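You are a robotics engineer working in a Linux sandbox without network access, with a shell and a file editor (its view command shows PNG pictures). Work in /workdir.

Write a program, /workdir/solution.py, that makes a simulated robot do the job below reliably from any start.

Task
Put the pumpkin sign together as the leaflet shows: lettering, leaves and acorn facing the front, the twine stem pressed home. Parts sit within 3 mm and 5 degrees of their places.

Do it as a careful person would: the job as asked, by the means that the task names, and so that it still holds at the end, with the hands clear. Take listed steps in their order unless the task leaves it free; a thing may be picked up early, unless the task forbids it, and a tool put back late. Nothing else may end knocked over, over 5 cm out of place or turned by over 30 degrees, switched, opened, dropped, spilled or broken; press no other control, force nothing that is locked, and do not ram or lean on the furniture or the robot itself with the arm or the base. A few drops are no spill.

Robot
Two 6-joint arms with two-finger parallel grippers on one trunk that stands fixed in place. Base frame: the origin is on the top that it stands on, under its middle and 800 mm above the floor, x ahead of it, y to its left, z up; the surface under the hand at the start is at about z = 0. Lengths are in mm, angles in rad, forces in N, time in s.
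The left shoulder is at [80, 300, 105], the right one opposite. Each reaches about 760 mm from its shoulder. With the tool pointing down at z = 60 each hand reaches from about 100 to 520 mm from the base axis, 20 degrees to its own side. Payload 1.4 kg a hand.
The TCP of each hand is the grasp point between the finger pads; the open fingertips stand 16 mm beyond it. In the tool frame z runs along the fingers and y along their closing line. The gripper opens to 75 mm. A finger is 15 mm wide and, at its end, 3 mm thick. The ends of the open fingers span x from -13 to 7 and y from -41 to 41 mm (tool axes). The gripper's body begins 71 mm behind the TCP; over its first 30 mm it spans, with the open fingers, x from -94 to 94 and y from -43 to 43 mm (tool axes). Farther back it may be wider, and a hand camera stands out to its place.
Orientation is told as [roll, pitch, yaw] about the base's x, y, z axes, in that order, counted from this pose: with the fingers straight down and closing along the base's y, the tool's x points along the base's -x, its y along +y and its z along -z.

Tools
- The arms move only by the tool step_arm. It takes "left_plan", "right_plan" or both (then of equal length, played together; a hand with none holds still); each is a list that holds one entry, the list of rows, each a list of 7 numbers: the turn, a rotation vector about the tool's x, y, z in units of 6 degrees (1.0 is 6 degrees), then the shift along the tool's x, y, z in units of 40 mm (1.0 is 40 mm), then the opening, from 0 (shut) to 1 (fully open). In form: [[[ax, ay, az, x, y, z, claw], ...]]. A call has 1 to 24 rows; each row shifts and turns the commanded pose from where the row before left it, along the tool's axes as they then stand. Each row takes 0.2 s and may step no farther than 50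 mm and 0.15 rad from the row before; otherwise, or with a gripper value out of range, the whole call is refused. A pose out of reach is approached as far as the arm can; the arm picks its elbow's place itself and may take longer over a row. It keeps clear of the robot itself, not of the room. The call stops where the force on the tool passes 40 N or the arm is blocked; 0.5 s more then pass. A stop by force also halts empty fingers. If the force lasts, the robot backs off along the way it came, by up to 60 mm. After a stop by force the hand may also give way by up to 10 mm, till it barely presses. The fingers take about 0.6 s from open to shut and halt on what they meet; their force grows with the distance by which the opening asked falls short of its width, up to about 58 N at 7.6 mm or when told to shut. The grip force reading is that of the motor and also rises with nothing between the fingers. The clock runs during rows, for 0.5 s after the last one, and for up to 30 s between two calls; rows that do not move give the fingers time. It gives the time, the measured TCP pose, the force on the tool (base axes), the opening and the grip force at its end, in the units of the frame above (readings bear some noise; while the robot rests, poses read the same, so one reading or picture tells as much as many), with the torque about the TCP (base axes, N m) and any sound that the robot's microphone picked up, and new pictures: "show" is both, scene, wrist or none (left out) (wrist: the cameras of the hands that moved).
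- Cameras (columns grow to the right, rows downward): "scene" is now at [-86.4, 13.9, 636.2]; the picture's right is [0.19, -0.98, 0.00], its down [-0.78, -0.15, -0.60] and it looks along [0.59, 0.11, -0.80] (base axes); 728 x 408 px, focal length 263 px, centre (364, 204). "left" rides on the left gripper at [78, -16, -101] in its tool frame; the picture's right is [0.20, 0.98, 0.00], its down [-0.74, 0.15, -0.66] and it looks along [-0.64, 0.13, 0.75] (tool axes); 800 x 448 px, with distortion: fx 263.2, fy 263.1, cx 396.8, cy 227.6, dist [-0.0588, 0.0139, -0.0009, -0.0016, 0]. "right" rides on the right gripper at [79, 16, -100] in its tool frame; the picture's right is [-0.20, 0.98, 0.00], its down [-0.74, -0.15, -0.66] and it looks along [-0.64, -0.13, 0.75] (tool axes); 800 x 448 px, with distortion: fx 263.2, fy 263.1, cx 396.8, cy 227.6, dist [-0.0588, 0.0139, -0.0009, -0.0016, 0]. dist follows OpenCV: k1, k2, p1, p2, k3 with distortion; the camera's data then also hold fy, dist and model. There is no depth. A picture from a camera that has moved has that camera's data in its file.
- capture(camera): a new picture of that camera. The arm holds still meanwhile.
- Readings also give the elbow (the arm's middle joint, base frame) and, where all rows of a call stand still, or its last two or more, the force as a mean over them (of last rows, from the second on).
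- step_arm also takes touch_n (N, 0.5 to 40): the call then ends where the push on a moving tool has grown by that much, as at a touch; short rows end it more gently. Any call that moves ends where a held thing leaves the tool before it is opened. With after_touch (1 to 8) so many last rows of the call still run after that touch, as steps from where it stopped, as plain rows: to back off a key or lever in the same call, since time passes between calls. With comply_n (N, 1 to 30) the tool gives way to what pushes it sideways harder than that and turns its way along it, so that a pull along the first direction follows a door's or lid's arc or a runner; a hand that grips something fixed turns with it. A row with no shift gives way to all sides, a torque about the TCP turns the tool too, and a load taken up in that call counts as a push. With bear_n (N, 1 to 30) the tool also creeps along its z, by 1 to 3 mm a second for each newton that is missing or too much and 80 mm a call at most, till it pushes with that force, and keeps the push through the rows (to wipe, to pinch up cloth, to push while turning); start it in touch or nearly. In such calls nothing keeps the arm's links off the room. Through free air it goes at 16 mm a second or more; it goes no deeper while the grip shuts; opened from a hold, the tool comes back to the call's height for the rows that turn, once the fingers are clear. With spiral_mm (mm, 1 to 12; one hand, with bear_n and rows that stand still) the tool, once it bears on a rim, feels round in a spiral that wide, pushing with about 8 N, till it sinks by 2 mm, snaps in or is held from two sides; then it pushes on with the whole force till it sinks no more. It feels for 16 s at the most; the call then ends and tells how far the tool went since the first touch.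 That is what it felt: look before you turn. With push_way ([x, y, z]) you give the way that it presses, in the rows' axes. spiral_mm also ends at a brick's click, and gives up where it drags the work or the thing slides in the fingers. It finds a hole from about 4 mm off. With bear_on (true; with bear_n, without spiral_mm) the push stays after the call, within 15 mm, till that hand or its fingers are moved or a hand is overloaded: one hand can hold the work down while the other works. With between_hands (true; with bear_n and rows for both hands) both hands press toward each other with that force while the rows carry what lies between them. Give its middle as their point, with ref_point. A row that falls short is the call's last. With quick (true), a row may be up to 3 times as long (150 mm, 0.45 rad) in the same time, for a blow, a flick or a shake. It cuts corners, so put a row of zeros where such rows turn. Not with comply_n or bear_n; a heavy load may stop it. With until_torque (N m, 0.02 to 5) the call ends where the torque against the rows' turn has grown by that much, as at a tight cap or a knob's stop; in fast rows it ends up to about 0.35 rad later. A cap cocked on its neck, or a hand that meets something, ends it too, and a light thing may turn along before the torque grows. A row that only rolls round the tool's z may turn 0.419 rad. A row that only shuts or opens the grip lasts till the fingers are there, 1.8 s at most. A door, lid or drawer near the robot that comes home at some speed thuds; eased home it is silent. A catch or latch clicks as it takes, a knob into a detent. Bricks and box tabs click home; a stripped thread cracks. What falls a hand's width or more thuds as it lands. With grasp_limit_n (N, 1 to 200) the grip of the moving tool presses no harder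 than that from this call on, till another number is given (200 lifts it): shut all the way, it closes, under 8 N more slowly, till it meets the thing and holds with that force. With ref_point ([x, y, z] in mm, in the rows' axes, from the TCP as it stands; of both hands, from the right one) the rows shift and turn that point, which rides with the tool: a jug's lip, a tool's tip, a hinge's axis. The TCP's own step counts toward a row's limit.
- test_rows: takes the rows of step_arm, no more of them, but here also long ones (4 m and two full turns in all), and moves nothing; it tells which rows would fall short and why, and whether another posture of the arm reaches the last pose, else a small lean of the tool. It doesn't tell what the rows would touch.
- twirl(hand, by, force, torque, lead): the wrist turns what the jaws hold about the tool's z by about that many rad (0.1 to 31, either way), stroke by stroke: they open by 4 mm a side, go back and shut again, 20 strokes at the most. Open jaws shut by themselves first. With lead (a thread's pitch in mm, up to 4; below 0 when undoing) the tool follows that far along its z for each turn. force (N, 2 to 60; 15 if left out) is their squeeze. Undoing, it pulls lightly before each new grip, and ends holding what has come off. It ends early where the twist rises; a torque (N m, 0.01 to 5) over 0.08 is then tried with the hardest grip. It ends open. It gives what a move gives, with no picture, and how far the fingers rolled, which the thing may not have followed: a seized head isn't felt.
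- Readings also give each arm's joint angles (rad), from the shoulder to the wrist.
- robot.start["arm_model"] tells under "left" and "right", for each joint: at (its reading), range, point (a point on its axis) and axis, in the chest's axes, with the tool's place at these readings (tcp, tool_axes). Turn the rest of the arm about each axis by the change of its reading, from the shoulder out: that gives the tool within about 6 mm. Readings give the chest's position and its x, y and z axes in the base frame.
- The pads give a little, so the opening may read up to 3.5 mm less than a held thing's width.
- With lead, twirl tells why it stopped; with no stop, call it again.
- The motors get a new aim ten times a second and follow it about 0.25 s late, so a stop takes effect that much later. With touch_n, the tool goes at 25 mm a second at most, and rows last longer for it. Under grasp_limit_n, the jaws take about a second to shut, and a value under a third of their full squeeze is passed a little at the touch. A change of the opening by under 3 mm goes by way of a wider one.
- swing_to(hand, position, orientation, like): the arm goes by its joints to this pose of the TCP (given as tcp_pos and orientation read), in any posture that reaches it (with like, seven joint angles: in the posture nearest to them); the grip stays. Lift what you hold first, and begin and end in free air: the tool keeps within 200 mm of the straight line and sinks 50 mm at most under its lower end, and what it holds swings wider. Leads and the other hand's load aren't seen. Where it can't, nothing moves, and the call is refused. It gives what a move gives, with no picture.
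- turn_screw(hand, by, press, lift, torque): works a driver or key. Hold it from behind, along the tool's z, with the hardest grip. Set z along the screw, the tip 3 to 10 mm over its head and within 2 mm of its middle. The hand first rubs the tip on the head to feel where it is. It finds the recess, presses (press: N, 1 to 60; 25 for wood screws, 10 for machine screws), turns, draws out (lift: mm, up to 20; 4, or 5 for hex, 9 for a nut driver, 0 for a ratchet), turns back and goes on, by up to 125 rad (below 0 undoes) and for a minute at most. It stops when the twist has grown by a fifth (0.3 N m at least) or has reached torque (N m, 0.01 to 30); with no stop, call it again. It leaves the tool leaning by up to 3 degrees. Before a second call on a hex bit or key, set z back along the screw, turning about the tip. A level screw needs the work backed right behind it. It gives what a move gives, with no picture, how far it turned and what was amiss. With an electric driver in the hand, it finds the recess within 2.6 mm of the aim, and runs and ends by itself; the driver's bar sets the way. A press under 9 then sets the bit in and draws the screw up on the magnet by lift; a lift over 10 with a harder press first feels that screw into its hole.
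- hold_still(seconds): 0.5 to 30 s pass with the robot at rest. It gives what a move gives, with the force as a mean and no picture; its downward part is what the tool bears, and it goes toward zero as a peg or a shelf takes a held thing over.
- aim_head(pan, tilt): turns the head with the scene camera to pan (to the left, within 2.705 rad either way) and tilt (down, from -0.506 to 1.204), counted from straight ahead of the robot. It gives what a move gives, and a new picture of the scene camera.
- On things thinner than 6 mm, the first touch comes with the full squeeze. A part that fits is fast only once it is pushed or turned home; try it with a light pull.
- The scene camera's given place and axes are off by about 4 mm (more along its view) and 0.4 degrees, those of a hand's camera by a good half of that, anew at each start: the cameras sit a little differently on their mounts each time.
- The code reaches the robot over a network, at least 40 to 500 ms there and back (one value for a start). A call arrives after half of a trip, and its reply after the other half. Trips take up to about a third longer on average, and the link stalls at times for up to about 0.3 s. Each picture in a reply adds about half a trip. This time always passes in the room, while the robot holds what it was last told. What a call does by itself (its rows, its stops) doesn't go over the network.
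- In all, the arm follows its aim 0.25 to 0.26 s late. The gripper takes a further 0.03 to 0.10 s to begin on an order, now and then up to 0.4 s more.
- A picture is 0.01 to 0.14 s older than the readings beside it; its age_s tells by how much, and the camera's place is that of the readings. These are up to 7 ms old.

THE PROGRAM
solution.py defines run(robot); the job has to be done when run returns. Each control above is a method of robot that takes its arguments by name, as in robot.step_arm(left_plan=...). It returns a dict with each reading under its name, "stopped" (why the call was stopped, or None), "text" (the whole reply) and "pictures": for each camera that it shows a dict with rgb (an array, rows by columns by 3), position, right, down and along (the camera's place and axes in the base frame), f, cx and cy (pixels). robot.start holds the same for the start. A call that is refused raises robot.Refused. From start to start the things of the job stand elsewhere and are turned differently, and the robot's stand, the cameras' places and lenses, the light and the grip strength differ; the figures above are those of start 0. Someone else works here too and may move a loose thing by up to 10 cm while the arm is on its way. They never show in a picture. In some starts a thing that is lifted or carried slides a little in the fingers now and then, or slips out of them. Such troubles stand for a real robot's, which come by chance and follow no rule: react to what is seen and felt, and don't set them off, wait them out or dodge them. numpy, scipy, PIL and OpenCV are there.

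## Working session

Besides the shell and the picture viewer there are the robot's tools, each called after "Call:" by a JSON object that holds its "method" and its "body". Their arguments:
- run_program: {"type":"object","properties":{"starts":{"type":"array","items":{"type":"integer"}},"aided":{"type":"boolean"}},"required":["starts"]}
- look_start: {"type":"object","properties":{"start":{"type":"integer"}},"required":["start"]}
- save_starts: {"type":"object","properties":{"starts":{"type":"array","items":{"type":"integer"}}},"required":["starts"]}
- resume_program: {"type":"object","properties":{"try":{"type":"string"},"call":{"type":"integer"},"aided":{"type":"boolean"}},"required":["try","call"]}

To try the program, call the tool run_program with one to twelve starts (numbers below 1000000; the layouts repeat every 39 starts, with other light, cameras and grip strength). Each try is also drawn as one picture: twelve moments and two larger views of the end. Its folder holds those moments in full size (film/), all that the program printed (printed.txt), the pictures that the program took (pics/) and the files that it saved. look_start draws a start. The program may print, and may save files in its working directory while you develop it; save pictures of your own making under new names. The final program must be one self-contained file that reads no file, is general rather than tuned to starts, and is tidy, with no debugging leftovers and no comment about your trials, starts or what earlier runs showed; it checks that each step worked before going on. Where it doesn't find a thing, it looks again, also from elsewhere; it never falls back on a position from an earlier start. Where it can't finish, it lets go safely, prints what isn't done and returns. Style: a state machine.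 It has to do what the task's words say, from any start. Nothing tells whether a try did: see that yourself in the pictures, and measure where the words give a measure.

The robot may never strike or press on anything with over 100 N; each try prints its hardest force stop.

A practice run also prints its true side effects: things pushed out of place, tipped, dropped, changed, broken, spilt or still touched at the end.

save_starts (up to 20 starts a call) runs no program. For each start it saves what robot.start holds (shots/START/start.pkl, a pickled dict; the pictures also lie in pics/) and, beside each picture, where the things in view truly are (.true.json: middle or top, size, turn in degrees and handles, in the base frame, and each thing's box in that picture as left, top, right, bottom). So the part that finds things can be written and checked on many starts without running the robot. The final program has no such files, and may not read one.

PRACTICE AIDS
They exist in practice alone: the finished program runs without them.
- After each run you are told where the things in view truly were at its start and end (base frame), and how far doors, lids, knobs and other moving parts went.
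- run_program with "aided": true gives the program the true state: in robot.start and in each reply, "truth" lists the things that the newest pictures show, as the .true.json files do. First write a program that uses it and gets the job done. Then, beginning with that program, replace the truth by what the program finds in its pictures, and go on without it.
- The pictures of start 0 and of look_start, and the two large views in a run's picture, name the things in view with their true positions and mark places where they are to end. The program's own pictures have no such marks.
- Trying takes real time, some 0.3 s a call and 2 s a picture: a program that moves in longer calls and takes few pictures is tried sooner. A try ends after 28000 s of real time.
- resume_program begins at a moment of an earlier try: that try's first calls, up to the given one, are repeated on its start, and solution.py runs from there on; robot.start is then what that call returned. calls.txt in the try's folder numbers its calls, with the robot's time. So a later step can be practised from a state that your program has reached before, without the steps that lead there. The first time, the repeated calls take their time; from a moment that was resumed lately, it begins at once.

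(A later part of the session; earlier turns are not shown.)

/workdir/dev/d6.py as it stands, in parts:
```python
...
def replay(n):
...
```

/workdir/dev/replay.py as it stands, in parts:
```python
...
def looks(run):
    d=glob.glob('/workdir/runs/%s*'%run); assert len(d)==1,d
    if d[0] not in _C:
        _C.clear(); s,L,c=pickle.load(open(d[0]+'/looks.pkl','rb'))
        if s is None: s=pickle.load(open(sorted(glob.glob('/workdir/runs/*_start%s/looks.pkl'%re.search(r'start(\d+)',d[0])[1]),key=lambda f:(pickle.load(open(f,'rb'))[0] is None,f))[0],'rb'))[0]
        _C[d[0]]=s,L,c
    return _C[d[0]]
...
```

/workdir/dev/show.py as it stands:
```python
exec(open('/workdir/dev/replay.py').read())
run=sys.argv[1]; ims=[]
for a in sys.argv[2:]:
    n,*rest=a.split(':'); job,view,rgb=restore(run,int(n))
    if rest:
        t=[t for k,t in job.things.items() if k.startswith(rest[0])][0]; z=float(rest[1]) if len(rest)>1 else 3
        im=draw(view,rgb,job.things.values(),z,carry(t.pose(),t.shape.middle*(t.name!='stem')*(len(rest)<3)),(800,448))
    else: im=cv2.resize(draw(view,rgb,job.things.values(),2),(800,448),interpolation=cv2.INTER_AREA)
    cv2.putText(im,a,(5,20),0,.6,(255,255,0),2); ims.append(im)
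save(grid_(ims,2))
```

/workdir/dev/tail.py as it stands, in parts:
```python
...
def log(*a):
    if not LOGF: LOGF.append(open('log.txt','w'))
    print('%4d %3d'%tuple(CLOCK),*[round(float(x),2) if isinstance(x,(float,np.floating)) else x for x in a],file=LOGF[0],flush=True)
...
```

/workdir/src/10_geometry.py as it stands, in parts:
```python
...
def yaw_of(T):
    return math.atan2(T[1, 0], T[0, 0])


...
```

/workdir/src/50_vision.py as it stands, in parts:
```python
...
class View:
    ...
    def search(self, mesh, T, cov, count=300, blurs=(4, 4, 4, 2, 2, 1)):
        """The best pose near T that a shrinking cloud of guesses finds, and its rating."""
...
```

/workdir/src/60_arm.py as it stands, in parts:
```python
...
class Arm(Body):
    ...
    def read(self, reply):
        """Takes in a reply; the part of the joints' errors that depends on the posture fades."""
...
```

```bash
cd /workdir; grep -n -E "TROUBLE|STATE|!!|regain|misfit|MISSED|site " runs/024_start137/log.txt | cut -c1-190 | grep -v misfit | head -90
```

```text
1:   0   0 STATE wake None
4:   9  19 STATE survey None
42:  66 220 STATE lay_out None
43:  66 220    site 130 0 2.05 -0.95
44:  66 220    site 130 -40 1.74 -1.26
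45:  66 220    site 130 40 1.74 0.26
46:  66 220    site 130 80 1.44 0.32
47:  66 220    site 130 120 1.13 0.27
48:  66 220 site [130.  80.   0.]
49:  66 220 STATE choose None
50:  66 220 STATE fetch foot
62:  85 257 STATE deliver foot
68:  97 274 STATE choose foot
69:  97 274 STATE fetch board
82: 123 316 STATE deliver board
98: 155 377 STATE deliver board
100: 155 377 STATE insert board
137: 207 451 STATE press board
153: 223 469 STATE release board
155: 229 480    look 62 left tray:1.00/0.46/0.1 stem:0.85/0.28/0.2 MISSED foot
157: 230 480    look 63 right board:0.59/0.12/6.8 leaf:0.80/0.32/5.1 leafl:1.00/0.60/9.7 MISSED rest
159: 230 480 STATE choose board
161: 230 480 STATE fetch stem
174: 259 537 STATE deliver stem
177: 259 537 STATE insert stem
179: 260 537    look 69 scene tray:0.88/0.29/0.0 rest:0.99/0.45/0.0 leafl:0.99/0.70/0.1 MISSED foot,board
183: 270 562    look 71 left tray:1.00/0.79/1.0 leaf:0.68/-0.01/0.9 stem:0.81/0.20/1.7 MISSED board
185: 273 568    look 72 left tray:1.00/0.92/2.0 leaf:0.91/-0.01/2.0 stem:0.86/0.18/0.6 MISSED board
187: 276 575    look 73 left tray:0.62/0.31/2.0 rest:0.95/0.29/1.5 stem:0.93/0.28/2.3 leafl:1.00/0.95/0.5 MISSED board
189: 279 581    look 74 left stem:0.93/0.17/0.3 leafl:1.00/0.97/0.6 MISSED board
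190: 280 581    look 75 left stem:0.94/0.20/0.1 leafl:1.00/0.97/0.1 MISSED board
192: 281 581    look 76 right stem:0.88/0.02/0.0 leafl:1.00/0.66/0.4 MISSED rest
195: 285 588    look 77 left stem:0.93/0.19/0.5 leafl:1.00/0.97/1.0 MISSED board
197: 286 588    look 78 right stem:0.89/0.01/0.1 leafl:0.99/0.70/0.2 MISSED rest
200: 294 599    look 79 left stem:0.94/0.19/1.7 leafl:1.00/0.95/0.9 MISSED board
201: 295 599    look 80 right stem:0.89/0.00/0.0 leafl:0.99/0.72/0.2 MISSED rest
207: 301 607    look 81 left stem:0.85/0.18/0.5 leafl:1.00/0.95/0.7 MISSED board
212: 304 611 STATE press stem
213: 306 612    look 83 left stem:0.88/0.17/0.9 leafl:1.00/0.94/0.2 MISSED board
217: 311 619    look 85 left stem:0.90/0.09/0.5 leafl:1.00/0.94/0.3 MISSED board
218: 312 619    look 86 right stem:1.00/0.07/0.2 leafl:0.87/0.59/0.1 MISSED board
221: 315 623    look 87 left stem:0.81/0.02/1.5 leafl:1.00/0.94/0.9 MISSED board
222: 316 623    look 88 right stem:0.99/0.06/0.2 leafl:0.87/0.58/0.2 MISSED board
225: 319 628    regain stem 0.73 0.74 0.33 [ 2.37 -0.92 -1.38  0.04 -0.16 -0.07]
226: 319 628    look 89 left leafl:1.00/0.94/0.2 MISSED stem,board
227: 320 628    look 90 right stem:1.00/0.10/0.3 leafl:0.89/0.63/1.3 MISSED board
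230: 323 634    look 91 left stem:0.63/0.08/4.6 leafl:1.00/0.92/0.2 MISSED board
231: 324 634    look 92 right leafl:0.89/0.61/3.8 MISSED board
233: 324 634 STATE release stem
234: 326 641 !! None thud False
235: 330 645    look 93 left leafl:1.00/0.92/2.4 MISSED stem,board
237: 331 645    look 94 right leafl:0.98/0.75/3.7 MISSED rest,stem,board
239: 331 645 STATE choose stem
242: 331 645 STATE fetch acorn spray
245: 337 663 STATE move_aside acorn spray
257: 362 705 STATE deliver acorn spray
262: 376 727 STATE choose acorn spray
265: 376 727 STATE fetch acorn spray
277: 396 761 STATE deliver acorn spray
285: 410 795    look 108 right rest:0.97/0.28/1.6 leaf:0.81/-0.01/0.7 acorn:0.67/0.02/1.2 leafl:1.00/0.78/0.5 MISSED foot,board
288: 413 799    look 109 right rest:0.94/0.25/0.8 leaf:0.87/0.00/0.2 acorn:0.70/0.03/0.2 leafl:1.00/0.79/0.6 MISSED foot,board
290: 417 805    look 110 right rest:0.97/0.26/1.3 leaf:0.87/0.01/0.2 acorn:0.76/0.06/0.3 leafl:1.00/0.78/1.0 MISSED board
295: 429 819    regain acorn spray 0.75 0.76 0.83 [-2.83 -0.55  0.02 -0.04  0.05 -0.01]
296: 429 819    look 112 right rest:1.00/0.28/1.9 leaf:0.87/0.04/0.7 leafl:1.00/0.78/1.6 MISSED acorn spray,board
297: 429 819 STATE deliver acorn spray
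301: 429 819 STATE insert acorn spray
303: 432 829    look 113 scene tray:0.88/0.36/0.0 rest:0.99/0.44/0.0 leafl:0.99/0.75/0.1 MISSED foot,board
304: 435 837    regain acorn spray 0.54 0.47 0.78 [-17.51  -1.47   1.71  -0.06   0.52  -0.06]
305: 435 837    look 114 right rest:0.94/0.31/3.2 leafl:0.99/0.70/2.3 MISSED acorn spray
308: 442 851    look 115 left tray:0.98/0.39/1.3 leaf:0.86/-0.07/1.2 MISSED stem,board
310: 445 856    look 116 left tray:0.98/0.54/2.7 MISSED stem,board
313: 448 861    look 117 left acorn:0.73/0.28/2.8 leafl:0.98/0.54/3.4 MISSED tray,stem,board
316: 451 866    look 118 left tray:0.62/0.19/1.8 acorn:0.71/0.22/0.8 MISSED stem,foot,board
318: 452 866    look 119 left tray:0.60/0.17/0.2 acorn:0.70/0.21/0.0 MISSED stem,foot,board
322: 457 875    look 121 left acorn:0.70/0.18/0.8 MISSED stem,foot,board
323: 458 875    look 122 right rest:0.91/0.20/0.8 acorn:0.72/-0.04/0.1 leafl:1.00/0.75/0.6 MISSED stem
327: 464 883    look 123 left tray:0.63/0.11/0.8 acorn:0.72/0.18/0.8 MISSED stem,foot,board
328: 465 883    look 124 right rest:0.88/0.21/0.2 acorn:0.71/-0.04/0.1 leafl:1.00/0.76/0.2 MISSED stem
334: 470 891    look 125 left acorn:0.73/0.20/0.5 MISSED stem,foot,board
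335: 471 891    look 126 right rest:0.80/0.20/0.7 acorn:0.69/-0.06/0.2 leafl:0.99/0.75/0.5 MISSED stem
340: 474 897 STATE press acorn spray
342: 476 899    look 127 left acorn:0.70/0.23/0.7 MISSED stem,foot,board
343: 477 899    look 128 right rest:0.73/0.17/0.7 acorn:0.68/-0.06/0.2 leafl:1.00/0.77/0.6 MISSED stem
347: 481 905    look 129 left tray:0.66/0.22/0.4 acorn:0.71/0.23/0.4 MISSED foot,board
348: 482 905    look 130 right rest:0.72/0.21/0.3 acorn:0.68/-0.03/0.4 leafl:1.00/0.79/0.2 MISSED stem
350: 482 905 STATE release acorn spray
351: 484 911 !! None thud False
353: 488 915    look 131 left  MISSED stem,acorn spray,foot,board
354: 489 915    look 132 right rest:0.78/0.24/3.1 leafl:1.00/0.77/2.5 MISSED stem,acorn spray
356: 489 915 STATE choose acorn spray
```

```bash
cd /workdir && sed -n 126,180p runs/024_start137/log.txt | cut -c1-170; python dev/show.py 024_start137 58 60 61 62 63 69 && cp v/a.jpg v/b.jpg
```

```text
 197 440   down 7 [-1.32 -0.18 19.56] [ 0.91 -0.6 ] [ 0.1 -4.   2.1]
 198 441   down 7 [-1.25  0.7  19.66] [ 1.43 -0.52] [-2.3 -4.7  3.4]
 199 442   down 7 [-1.18 -1.03 19.25] [ 1.93 -0.81] [4.  4.7 0.6]
 200 443   down 7 [ 0.24  1.2  18.06] [ 2.4  -0.39] [-1.5  1.6  0. ]
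 201 444   down 7 [-0.15 -0.69 13.29] [ 2.31 -0.87] [ 0.7 -0.2 -0.1]
 203 445    look 52 left tray:1.00/0.48/0.3 foot:0.80/0.01/0.2 board:0.93/0.24/1.3 stem:0.74/0.27/0.2 
 204 445    look 53 right rest:0.99/0.24/1.2 board:0.90/0.23/0.2 leaf:0.84/0.45/0.7 leafl:1.00/0.67/1.1 
 204 445    at [ 0.71  0.02 12.48] [-0.01 -0.2  -0.16] [ 1.4 -0.3  0.3]
 205 449   in 9.48 [0.49 0.73 8.92] [ 0.8 -1.8 -0.2]
 206 450   in 6.48 [0.04 0.11 6.54] [-0.5  0.3  1.7]
 207 451   in 3.48 [0.81 1.18 3.01] [-1.7 -0.6  1. ]
 207 451 STATE press board
 209 452    look 54 left tray:1.00/0.47/0.2 foot:0.84/0.05/0.2 board:0.88/0.24/0.6 stem:0.75/0.33/0.2 
 210 452    look 55 right rest:0.93/0.22/4.2 board:0.91/0.23/0.9 leaf:0.85/0.40/1.6 leafl:0.99/0.73/3.8 
 210 452    at [0.8  0.16 2.36] [-0.07 -0.78  0.04] [ 0.1 -0.5 -0.2]
 212 458   push 3 [ 0.16 -2.01  1.88] [-0.6 -2.4  7.7]
 214 459    look 56 left tray:1.00/0.46/0.1 foot:0.89/0.07/0.1 board:0.81/0.19/2.0 stem:0.84/0.31/0.1 
 215 459    look 57 right rest:0.99/0.20/1.4 board:0.93/0.22/0.6 leaf:0.87/0.40/0.5 leafl:1.00/0.68/1.7 
 215 459    at [ 1.26 -0.27  1.38] [-0.04 -0.75 -0.09] [-0.5 -2.6  7.6]
 216 463   push 6 [ 0.97 -1.59 -0.67] [-1.   1.  11.4]
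 218 464    look 58 left tray:1.00/0.47/0.2 foot:0.65/0.25/27.8 stem:0.80/0.28/0.2 
 219 464    look 59 right rest:0.96/0.22/7.5 board:0.89/0.22/0.5 leaf:0.85/0.45/3.3 leafl:1.00/0.63/6.6 
 219 464    at [-0.44 27.63  1.82] [-0.24 -0.56  0.56] [-1.8  2.  10.1]
 220 468   push 9 [ 3.16 22.94 -2.35] [ 7.6 -0.7  9.3]
 222 469    look 60 left tray:1.00/0.45/0.1 board:0.73/0.20/6.2 stem:0.80/0.32/0.0 
 223 469    look 61 right rest:0.79/0.06/13.1 board:0.86/0.20/4.1 leaf:0.92/0.36/6.0 leafl:0.99/0.56/12.8 
 223 469    at [ 0.81 30.99  1.94] [ 3.43  0.82 -3.38] [ 6.5 -0.6  9.6]
 223 469 STATE release board
 229 480    discover foot 0.5 -0.04 0.8 [153.3   73.16  25.62] [ 0. -0.  1.]
 229 480    look 62 left tray:1.00/0.46/0.1 stem:0.85/0.28/0.2 MISSED foot
 230 480    discover rest 0.43 0.1 0.32 [468.32 617.37  19.11] [-0. -0.  1.]
 230 480    look 63 right board:0.59/0.12/6.8 leaf:0.80/0.32/5.1 leafl:1.00/0.60/9.7 MISSED rest
 230 480    at [-0.18  0.37 -2.24] [-1.78  1.86  0.49] [-0.5  2.3  1.7]
 230 480 STATE choose board
 230 480    misfit board [-0.18  0.37 -2.24] 2.63
 230 480 STATE fetch stem
 235 497    look 64 left tray:1.00/0.84/0.8 rest:0.83/0.12/1.5 stem:0.89/0.38/0.9 leafl:1.00/0.83/1.7 
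 235 497 pick (np.float64(2.96), 'right', 20)
 240 511    look 65 right tray:1.00/0.69/2.0 stem:0.89/0.25/1.8 leafl:1.00/0.68/1.9 
 244 519    look 66 right tray:0.92/0.26/2.6 leaf:0.87/0.18/2.3 stem:0.97/-0.01/2.7 leafl:0.97/0.65/3.0 
 246 522       settle 2 1.5 [ 0.38 -0.4   0.06]
 248 524    look 67 right tray:0.84/0.17/1.4 leaf:0.72/0.08/1.2 stem:0.98/-0.05/1.8 leafl:0.99/0.67/3.1 
 250 527       settle 2 1.5 [-0.28  0.82  1.8 ]
 252 529       settle 2 1.2 [-0.18 -0.29  0.12]
 253 531 take right stem width 18.2 20 miss [-0.03 -0.32 -0.18 -0.    0.   -0.01]
 257 535       settle 1 2.5 [-0.29  0.73 -1.74]
 257 535 lifted [-0.29  0.73 27.26] [ 0.3 -1.2 -3.2] 18.2
 259 537    look 68 right tray:0.90/0.23/1.0 stem:0.99/0.05/0.6 leafl:1.00/0.70/1.8 
 259 537 STATE deliver stem
 259 537    misfit board [-0.18  0.37 -2.22] 2.61
 259 537 deliver 3.0
 259 537 STATE insert stem
 260 537    discover foot 0.39 -0.08 0.82 [80.83 34.97 24.99] [-0.  0.  1.]
 260 537    look 69 scene tray:0.88/0.29/0.0 rest:0.99/0.45/0.0 leafl:0.99/0.70/0.1 MISSED foot,board
 264 549    look 70 right rest:0.90/0.26/5.9 stem:0.97/0.01/0.1 leafl:0.98/0.64/4.8 
```

View /workdir/v/b.jpg

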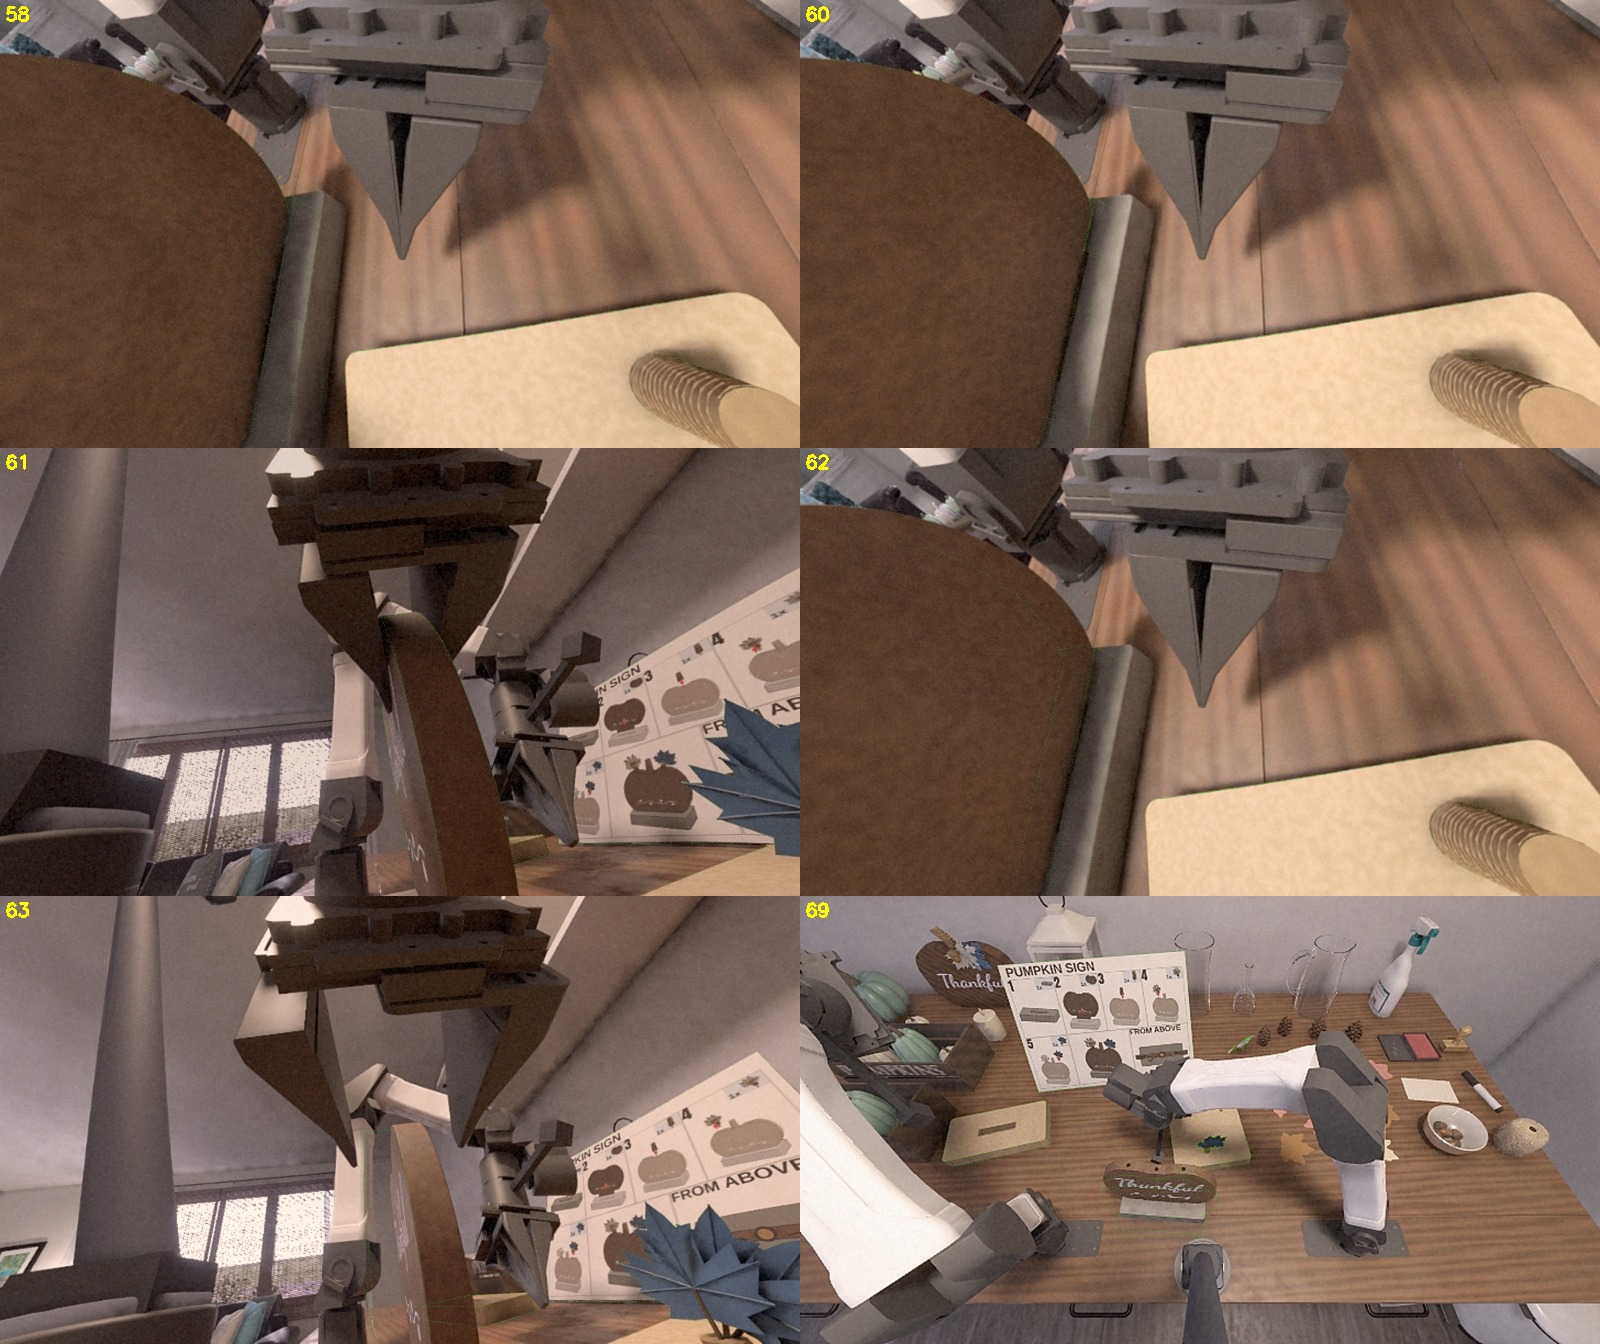

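```bash
cd /workdir && cat src/40*.py | sed -n 60,116p; cat > dev/e9.py <<'E'
import re,glob,sys
for f in sorted(glob.glob('/workdir/runs/02[2-9]*/log.txt')):
    st='';L=open(f).read().split('\n')
    for i,l in enumerate(L):
        if 'STATE' in l: st=' '.join(l.split()[3:])
        m=re.search(r'look (\d+) (\w+) (.*)',l)
        if m and int(m[1])>12:
            for n,s,r,d in re.findall(r'(\w+):([\d.]+)/([-\d.]+)/([\d.]+)',m[3]):
                if n in('foot','board','tray') and float(d)>11 and 'discover '+n not in L[i-1]+L[i-2] and not st.startswith('survey'): print(f[14:26],st,m[1],m[2],n,s,r,d,'|',m[3][:110])
E
python dev/e9.py
```

```text
    def correct(self, step):
        self.local = self.local @ nudge(step)

    def pose(self):
        return self.parent.pose() @ self.local if self.parent else self.local

    def sway(self):
        """How the pose, in its own axes, depends on the unknowns."""
        own = self.belief.rows(self.slot)
        return own + adjoint(inv(self.local)) @ self.parent.sway() if self.parent else own

    def seen_from(self, other):
        """The pose relative to another body, and how it depends on the unknowns."""
        if other is None:
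            return self.pose(), self.sway()
        T = inv(other.pose()) @ self.pose()
        return T, self.sway() - adjoint(inv(T)) @ other.sway()

    def fix_to(self, parent, cov):
        """From now on it rides with parent; cov is how much it may have moved in the change."""
        self.local, H = self.seen_from(parent)
        self.parent = parent
        self.belief.redefine(self.slot, H, cov)

    def loosen(self, cov):
        self.fix_to(self.parent, cov)

    def restart(self, T, cov, host=None):
        """Forgets the past: it stands at T, in the frame of its host if it has one."""
        self.parent, self.local = host, T
        self.belief.redefine(self.slot, self.belief.rows(), cov)

    def assume(self, T, cov, host=None):
        """Takes in that it stands at T, in the host's frame if there is one."""
        now, H = self.seen_from(host)
        information = np.linalg.inv(cov)
        self.belief.learn(H, information, information @ step_between(now, T))


class Thing(Body):
    """A thing of the job. Its play is how far it may shift unseen where it now is."""

    def __init__(self, belief, name, shape):
        super().__init__(belief, None, np.eye(4), sigmas(1, 0.01))
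        self.name, self.shape, self.known, self.play = name, shape, False, sigmas(1, 0.01)
        self.flops, self.dropped_at = [], None

    def reverse(self):
        """Swaps the names of the two ends of a thing that looks the same either way round."""
        self.local = self.local @ turned(2, math.pi)
        self.belief.redefine(self.slot, adjoint(turned(2, math.pi)) @ self.belief.rows(self.slot), 0)

    def middle(self):
        return carry(self.pose(), self.shape.middle)

    def bottom(self):
        return carry(self.pose(), self.shape.points)[:, 2].min()
022_start66/ deliver board 45 left board 0.78 0.18 14.4 | tray:1.00/0.60/0.9 foot:0.99/0.20/0.8 rest:0.59/0.30/0.6 board:0.78/0.18/14.4 leafl:0.98/0.57/1.0 
023_start122 deliver acorn spray 102 left tray 0.97 0.44 18.5 | tray:0.97/0.44/18.5 foot:0.99/0.54/10.9 board:0.79/0.18/9.8 acorn:0.74/0.01/6.3 
024_start129 fetch foot 14 left tray 0.93 0.38 27.9 | tray:0.93/0.38/27.9 foot:0.92/0.43/30.3 rest:0.94/0.19/39.8 leaf:0.91/0.36/26.3 leafl:1.00/0.59/25.0 
024_start129 fetch foot 14 left foot 0.92 0.43 30.3 | tray:0.93/0.38/27.9 foot:0.92/0.43/30.3 rest:0.94/0.19/39.8 leaf:0.91/0.36/26.3 leafl:1.00/0.59/25.0 
024_start135 fetch foot 14 left board 0.67 0.11 72.5 | foot:0.93/0.52/54.2 rest:0.78/0.20/76.7 board:0.67/0.11/72.5 leaf:0.89/0.36/51.7 MISSED tray
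024_start135 fetch foot 16 left tray 0.88 0.42 11.5 | tray:0.88/0.42/11.5 foot:0.96/0.56/9.8 leaf:0.91/0.31/9.7 
024_start137 deliver board 37 left board 0.77 0.14 14.4 | tray:1.00/0.90/0.6 rest:0.87/0.33/1.1 board:0.77/0.14/14.4 leafl:0.99/0.61/0.8 
024_start137 press board 58 left foot 0.65 0.25 27.8 | tray:1.00/0.47/0.2 foot:0.65/0.25/27.8 stem:0.80/0.28/0.2 
024_start137 insert leaf spray 145 left tray 0.66 0.24 16.5 | tray:0.66/0.24/16.5 leaf:0.70/0.35/0.9 MISSED stem
024_start137 review None 161 left foot 0.74 0.15 30.5 | tray:0.84/0.29/1.3 foot:0.74/0.15/30.5 rest:0.96/0.62/1.0 MISSED stem,acorn spray,board
024_start137 review None 167 left foot 0.70 0.27 12.9 | tray:0.96/0.30/1.7 foot:0.70/0.27/12.9 MISSED board
024_start137 review None 169 scene board 0.94 0.22 11.7 | tray:0.98/0.58/0.0 foot:0.90/0.29/11.8 rest:0.99/0.48/0.0 board:0.94/0.22/11.7 leafl:0.99/0.77/0.0 
024_start137 choose None 211 left foot 0.74 0.34 11.3 | tray:1.00/0.85/1.5 foot:0.74/0.34/11.3 leafl:0.99/0.90/2.1 
024_start140 insert board 37 left foot 0.84 0.17 15.3 | foot:0.84/0.17/15.3 rest:1.00/0.63/9.2 board:0.93/0.33/19.8 
024_start140 insert board 37 left board 0.93 0.33 19.8 | foot:0.84/0.17/15.3 rest:1.00/0.63/9.2 board:0.93/0.33/19.8 
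024_start141 fetch foot 63 left tray 0.83 0.29 13.1 | tray:0.83/0.29/13.1 foot:0.89/0.58/9.2 rest:0.84/0.22/8.7 acorn:0.83/-0.09/10.5 
```

```bash
cd /workdir && awk '/lay_out/{exit} {print}' runs/024_start141/log.txt | cut -c1-165 | head -75; grep -n -B3 -A3 "discover tray" runs/024_start133/log.txt | cut -c1-150 | tail -22
```

```text
   0   0 STATE wake None
   4   7    look 0 left  
   8  15    look 1 right  
   9  17 STATE survey None
  11  19    look 2 scene  
  11  19    discover foot 0.93 0.48 1.0 [174.31 -86.61  25.81] [ 0. -0.  1.]
  11  19    discover tray 0.94 0.36 1.0 [ 293.36 -371.45   20.7 ] [ 0. -0.  1.]
  11  19    discover rest 0.87 0.26 1.0 [240.27 138.81  21.33] [-0. -0.  1.]
  11  19    discover leaflet 1.0 0.72 1.0 [ 497.11 -106.11  134.05] [ 0.   -0.49  0.87]
  14  27    look 3 left rest:0.87/0.38/22.9 leafl:0.74/0.54/49.1 MISSED board
  17  34    discover foot 0.37 0.03 0.68 [181.09  -5.88  25.47] [-0.  0.  1.]
  17  34    look 4 left  MISSED leaflet,foot,board
  21  46    look 5 left rest:0.60/0.34/12.3 leafl:0.66/0.50/5.8 MISSED board
  27  61    look 6 right foot:0.93/0.54/37.4 rest:0.63/0.17/27.8 leafl:0.92/0.72/36.4 MISSED board
  30  68    look 7 right tray:0.96/0.48/14.4 foot:1.00/0.24/3.2 rest:0.66/0.20/8.7 leafl:0.86/0.64/11.1 MISSED board
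  33  75    look 8 right tray:0.99/0.33/2.0 foot:0.93/0.27/0.4 rest:0.83/0.51/1.0 leafl:1.00/0.84/10.7 MISSED board
  36  82    look 9 scene tray:0.91/0.35/0.0 foot:0.93/0.47/0.0 rest:0.71/0.20/0.1 leafl:1.00/0.72/0.4 
  36  82    discover board 0.53 0.02 0.74 [ 192.46 -194.75   35.14] [-0.03  0.97 -0.24]
  39  88    look 10 right tray:1.00/0.59/3.8 leafl:1.00/0.76/4.1 
  39  88    discover board 0.58 -0.04 1.0 [ 689.84 -399.69   28.48] [-0.02 -0.99  0.17]
  42  93    look 11 right  
  42  93    discover board 0.53 -0.03 0.96 [ 712.37 -390.98   19.46] [-0.25  0.97  0.05]
  45  99    look 12 right tray:0.99/0.27/0.7 rest:0.93/0.21/1.1 leafl:1.00/0.80/1.2 
  45  99    discover board 0.41 -0.02 1.0 [473.68 350.92  19.09] [-0.2  -0.98 -0.  ]
  48 105    look 13 right tray:0.99/0.55/0.9 
  48 105    discover board 0.52 0.04 0.82 [ 538.62 -920.94   -6.22] [ 0.24 -0.97 -0.04]
  51 113    look 14 right tray:0.92/0.46/1.1 foot:0.97/0.39/1.8 rest:0.76/0.16/1.4 leafl:1.00/0.91/2.3 
  51 113    discover board 0.52 -0.05 0.53 [424.92 384.46   9.63] [ 0.23 -0.96  0.13]
  56 129    discover rest 0.49 0.17 0.53 [238.95 149.55  19.97] [ 0. -0.  1.]
  56 129    look 15 left foot:0.68/0.25/20.9 leafl:1.00/0.95/14.5 MISSED rest
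  56 129    discover board 0.3 -0.08 0.45 [318.69 -51.31   3.24] [ 0.03 -1.    0.04]
  61 144    look 16 right tray:0.93/0.31/2.1 
  61 144    discover board 0.55 -0.02 0.67 [ 650.62 -740.32   16.27] [0.09 1.   0.02]
  61 144 TROUBLE not to be seen: board
  61 144 STATE recover None
  63 152 STATE choose None
  63 152 STATE survey None
  65 153    look 17 scene tray:0.92/0.35/1.7 foot:0.83/0.44/11.6 rest:0.71/0.20/3.8 leafl:1.00/0.72/3.1 
  69 161    discover tray 0.39 0.12 1.0 [ 293.77 -382.47   20.56] [0. 0. 1.]
  69 161    discover rest 0.45 0.13 0.61 [247.54 141.91  18.59] [ 0.01 -0.01  1.  ]
  69 161    look 18 left foot:0.79/0.31/11.1 leafl:0.96/0.97/19.5 MISSED tray,rest,board
  72 167    discover foot 0.58 0.22 0.81 [175.24 -62.04  25.06] [ 0. -0.  1.]
  72 167    look 19 left tray:0.54/0.23/6.4 leafl:0.70/0.42/6.5 MISSED foot,board
  75 175    discover rest 0.56 0.19 0.57 [249.88 145.43  20.84] [ 0.   -0.03  1.  ]
  75 175    look 20 left leafl:0.91/0.78/14.5 MISSED rest,board
  79 188    look 21 right tray:0.88/0.21/0.7 foot:1.00/0.93/7.8 rest:0.72/0.28/1.2 leafl:1.00/0.93/12.1 MISSED board
  82 192    look 22 right tray:0.81/0.35/1.1 foot:0.97/0.24/1.5 rest:0.77/0.25/0.7 leafl:1.00/0.96/1.5 MISSED board
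  85 198    look 23 right tray:0.99/0.24/0.4 foot:0.97/0.32/0.8 rest:0.87/0.70/1.3 leafl:0.96/0.93/4.3 MISSED board
  88 204    look 24 scene tray:0.92/0.35/0.1 foot:0.92/0.47/0.1 rest:0.71/0.20/0.1 leafl:1.00/0.75/2.2 
  88 204    discover board 0.52 0.03 0.77 [ 197.47 -191.71   33.22] [ 0.04 -0.97 -0.25]
  91 212    look 25 right tray:0.81/0.33/1.3 foot:0.87/0.56/1.8 rest:0.80/0.34/2.4 leafl:0.97/0.73/2.9 
  91 212    discover board 0.66 -0.03 1.0 [848.09 393.73  30.11] [-0.01 -0.95 -0.3 ]
  94 220    look 26 right tray:1.00/0.62/0.8 
  94 220    discover board 0.48 0.02 0.17 [ 245.21 -269.19    1.16] [-0.03  0.99 -0.1 ]
  97 223    look 27 right tray:0.99/0.40/1.6 
  97 223    discover board 0.47 -0.05 0.91 [ 682.04 -745.19   22.93] [0.14 0.99 0.  ]
 100 229    look 28 right tray:0.87/0.25/0.4 leafl:0.97/0.63/1.5 
 100 229    discover board 0.27 -0.09 0.79 [ 316.05 -211.58   21.5 ] [-0.17  0.98 -0.08]
 103 235    look 29 right tray:0.97/0.43/0.5 leafl:1.00/0.80/1.4 
 103 235    discover board 0.65 0.11 0.32 [ 291.49 -255.35    8.79] [0.02 0.99 0.1 ]
 106 242    look 30 right tray:0.97/0.30/0.9 
 106 242    discover board 0.41 -0.05 1.0 [ 690.24 -753.45   25.55] [-0.12 -0.99  0.04]
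 110 255    look 31 left rest:0.85/0.49/10.4 leafl:0.93/0.70/14.3 
 110 255    discover board 0.42 -0.06 0.51 [315.93  -5.87  11.9 ] [ 0.08 -1.   -0.03]
 114 267    look 32 right tray:0.87/0.22/1.1 
 114 267    discover board 0.48 0.06 0.29 [ 674.27 -278.23   20.18] [-0.16 -0.98  0.13]
 114 267 TROUBLE not to be seen: board
 114 267 STATE recover None
 116 273 STATE choose None
 116 273 STATE survey None
 118 275    look 33 scene tray:0.94/0.35/0.1 foot:0.92/0.46/0.1 rest:0.73/0.20/0.1 leafl:0.99/0.75/4.4 
 122 282    look 34 left tray:0.69/0.24/8.4 foot:0.92/0.46/3.6 rest:0.56/0.32/4.6 board:0.85/0.19/8.0 leafl:0.98/0.85/9.0 
 125 289    look 35 scene tray:0.92/0.35/0.2 foot:0.93/0.47/0.1 rest:0.82/0.34/0.1 board:0.88/0.14/0.5 leafl:1.00/0.75/1.5 
 125 289 inspect stem [ 319.06 -216.82    9.68]
 128 311    look 36 right tray:0.98/0.32/0.7 leafl:1.00/0.74/2.9 
4-   9  17 STATE survey None
5-  11  19    look 2 scene  
6-  11  19    discover foot 0.89 0.57 1.0 [ 362.79 -158.3    25.99] [0. 0. 1.]
7:  11  19    discover tray 0.94 0.38 1.0 [ 341.21 -449.5    20.7 ] [-0. -0.  1.]
8-  11  19    discover rest 0.96 0.37 1.0 [301.12  94.96  23.27] [-0. -0.  1.]
9-  11  19    discover leaflet 0.97 0.68 1.0 [ 537.03 -124.42  133.15] [ 0.   -0.5   0.87]
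10-  14  27    look 3 left rest:1.00/0.59/6.8 board:0.84/0.18/7.6 leafl:1.00/0.71/25.8 
--
19-  27  77    discover acorn spray 0.78 0.38 1.0 [ 205.52 -487.22   28.17] [-0.64  0.7   0.3 ]
20-  30  86    look 8 right tray:0.92/0.38/0.8 acorn:0.72/0.37/1.3 
21-  30  86 inspect leaf spray [ 287.72 -463.65   52.28]
22:  33  90    discover tray 0.97 0.52 0.8 [ 359.16 -416.61   19.77] [-0. -0.  1.]
23-  33  90    look 9 right tray:0.97/0.52/38.5 acorn:0.82/0.37/1.2 
24-  33  90    discover leaf spray 0.45 0.13 0.96 [ 300.09 -409.09   52.6 ] [ 0.91 -0.37  0.21]
25-  36  98    look 10 right tray:0.86/0.29/6.1 
```

```bash
cd /workdir && python dev/show.py 024_start141 2:rest:4 3 4 6 && cp v/a.jpg v/b.jpg; cat > dev/t1.py <<'E'
exec(open('/workdir/dev/replay.py').read())
s,L,c=looks('024_start141')
for n in (3,4,5,6,8,17,18,23,33,34,40,60,len(L)-1):
    k=L[n]; print(n,k['cam'],'L',np.degrees(k['arms'][0][1]).round(1),'R',np.degrees(k['arms'][1][1]).round(1),'rest',k['things']['rest'][2][:3,3].round(),round(math.degrees(yaw_of(k['things']['rest'][2]))),'leaflet',k['things']['leaflet'][2][:3,3].round(),round(math.degrees(yaw_of(k['things']['leaflet'][2]))),k['mounts'][0][0].round())
E
python dev/t1.py
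```

```text
3 left L [0.1 0.2 0.2 6.7 1.2 0.6] R [ 0.  0.  0. -0.  0. -0.] rest [255. 132.   0.] -109 leaflet [ 405. -100.   -0.] -91 [ 93. 301.  97.]
4 left L [0.1 0.2 0.2 6.7 1.2 0.6] R [ 0.  0.  0. -0.  0. -0.] rest [255. 132.   0.] -109 leaflet [ 405. -100.   -0.] -91 [ 93. 301.  97.]
5 left L [0.1 0.3 0.3 4.6 4.  0. ] R [ 0.  0.  0. -0.  0. -0.] rest [253. 123.   0.] -109 leaflet [ 396. -106.    4.] -90 [ 87. 315.  92.]
6 right L [0.1 0.2 0.3 4.6 3.8 0.2] R [ 0.1 -0.2 -0.1 -3.4 -2.6  4. ] rest [255. 125.   0.] -109 leaflet [ 398. -104.    5.] -91 [ 89. 316.  92.]
8 right L [ 0.1  0.2  0.3  4.6  3.8 -0. ] R [ 0.2  0.  -0.1 -2.6 -0.5  3.4] rest [259. 124.   0.] -109 leaflet [ 418. -112.    4.] -89 [ 92. 315.  92.]
17 scene L [0.9 0.1 0.1 4.2 2.6 3.3] R [-0.2  0.3  0.1 -3.1 -0.7  3. ] rest [265. 126.   0.] -109 leaflet [ 422. -111.    3.] -90 [ 82. 296.  93.]
18 left L [ 1.  -0.2  0.1  4.1  2.9  3.5] R [-0.2  0.3  0.1 -3.1 -0.7  3. ] rest [265. 125.   0.] -110 leaflet [ 422. -108.   -4.] -90 [ 83. 297.  93.]
23 right L [ 0.7 -0.   0.2  3.4  2.2  3.3] R [-0.2  0.4  0.1 -3.1 -0.7  3. ] rest [266. 127.   0.] -109 leaflet [ 428. -110.   -2.] -90 [ 78. 296.  96.]
33 scene L [ 0.3 -0.4  0.4  3.6  1.   1.9] R [-0.   0.4  0.1 -3.1 -0.7  3. ] rest [265. 129.   0.] -109 leaflet [ 427. -105.   -5.] -90 [ 76. 296.  99.]
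34 left L [ 0.2 -0.7  0.1  3.6  1.   1.7] R [-0.   0.4  0.2 -3.1 -0.7  2.9] rest [265. 129.   0.] -109 leaflet [ 427. -106.   -3.] -91 [ 75. 297.  97.]
40 right L [ 0.3 -0.9  0.1  3.7  0.9  1.8] R [-0.   0.4  0.  -3.1 -0.6  3. ] rest [265. 129.   0.] -109 leaflet [ 426. -106.    2.] -90 [ 74. 296.  96.]
60 right L [ 0.1 -0.7 -0.   3.   0.6  1.2] R [ 0.   0.4  0.  -3.  -0.6  3. ] rest [265. 128.   0.] -109 leaflet [ 426. -107.    3.] -90 [ 70. 300.  97.]
179 right L [-0.   0.  -0.2  1.3 -0.4  1.7] R [-0.1  0.4  0.2 -3.2 -0.6  3.1] rest [268. 129.   0.] -109 leaflet [ 428. -107.    4.] -90 [ 60. 303. 103.]
```

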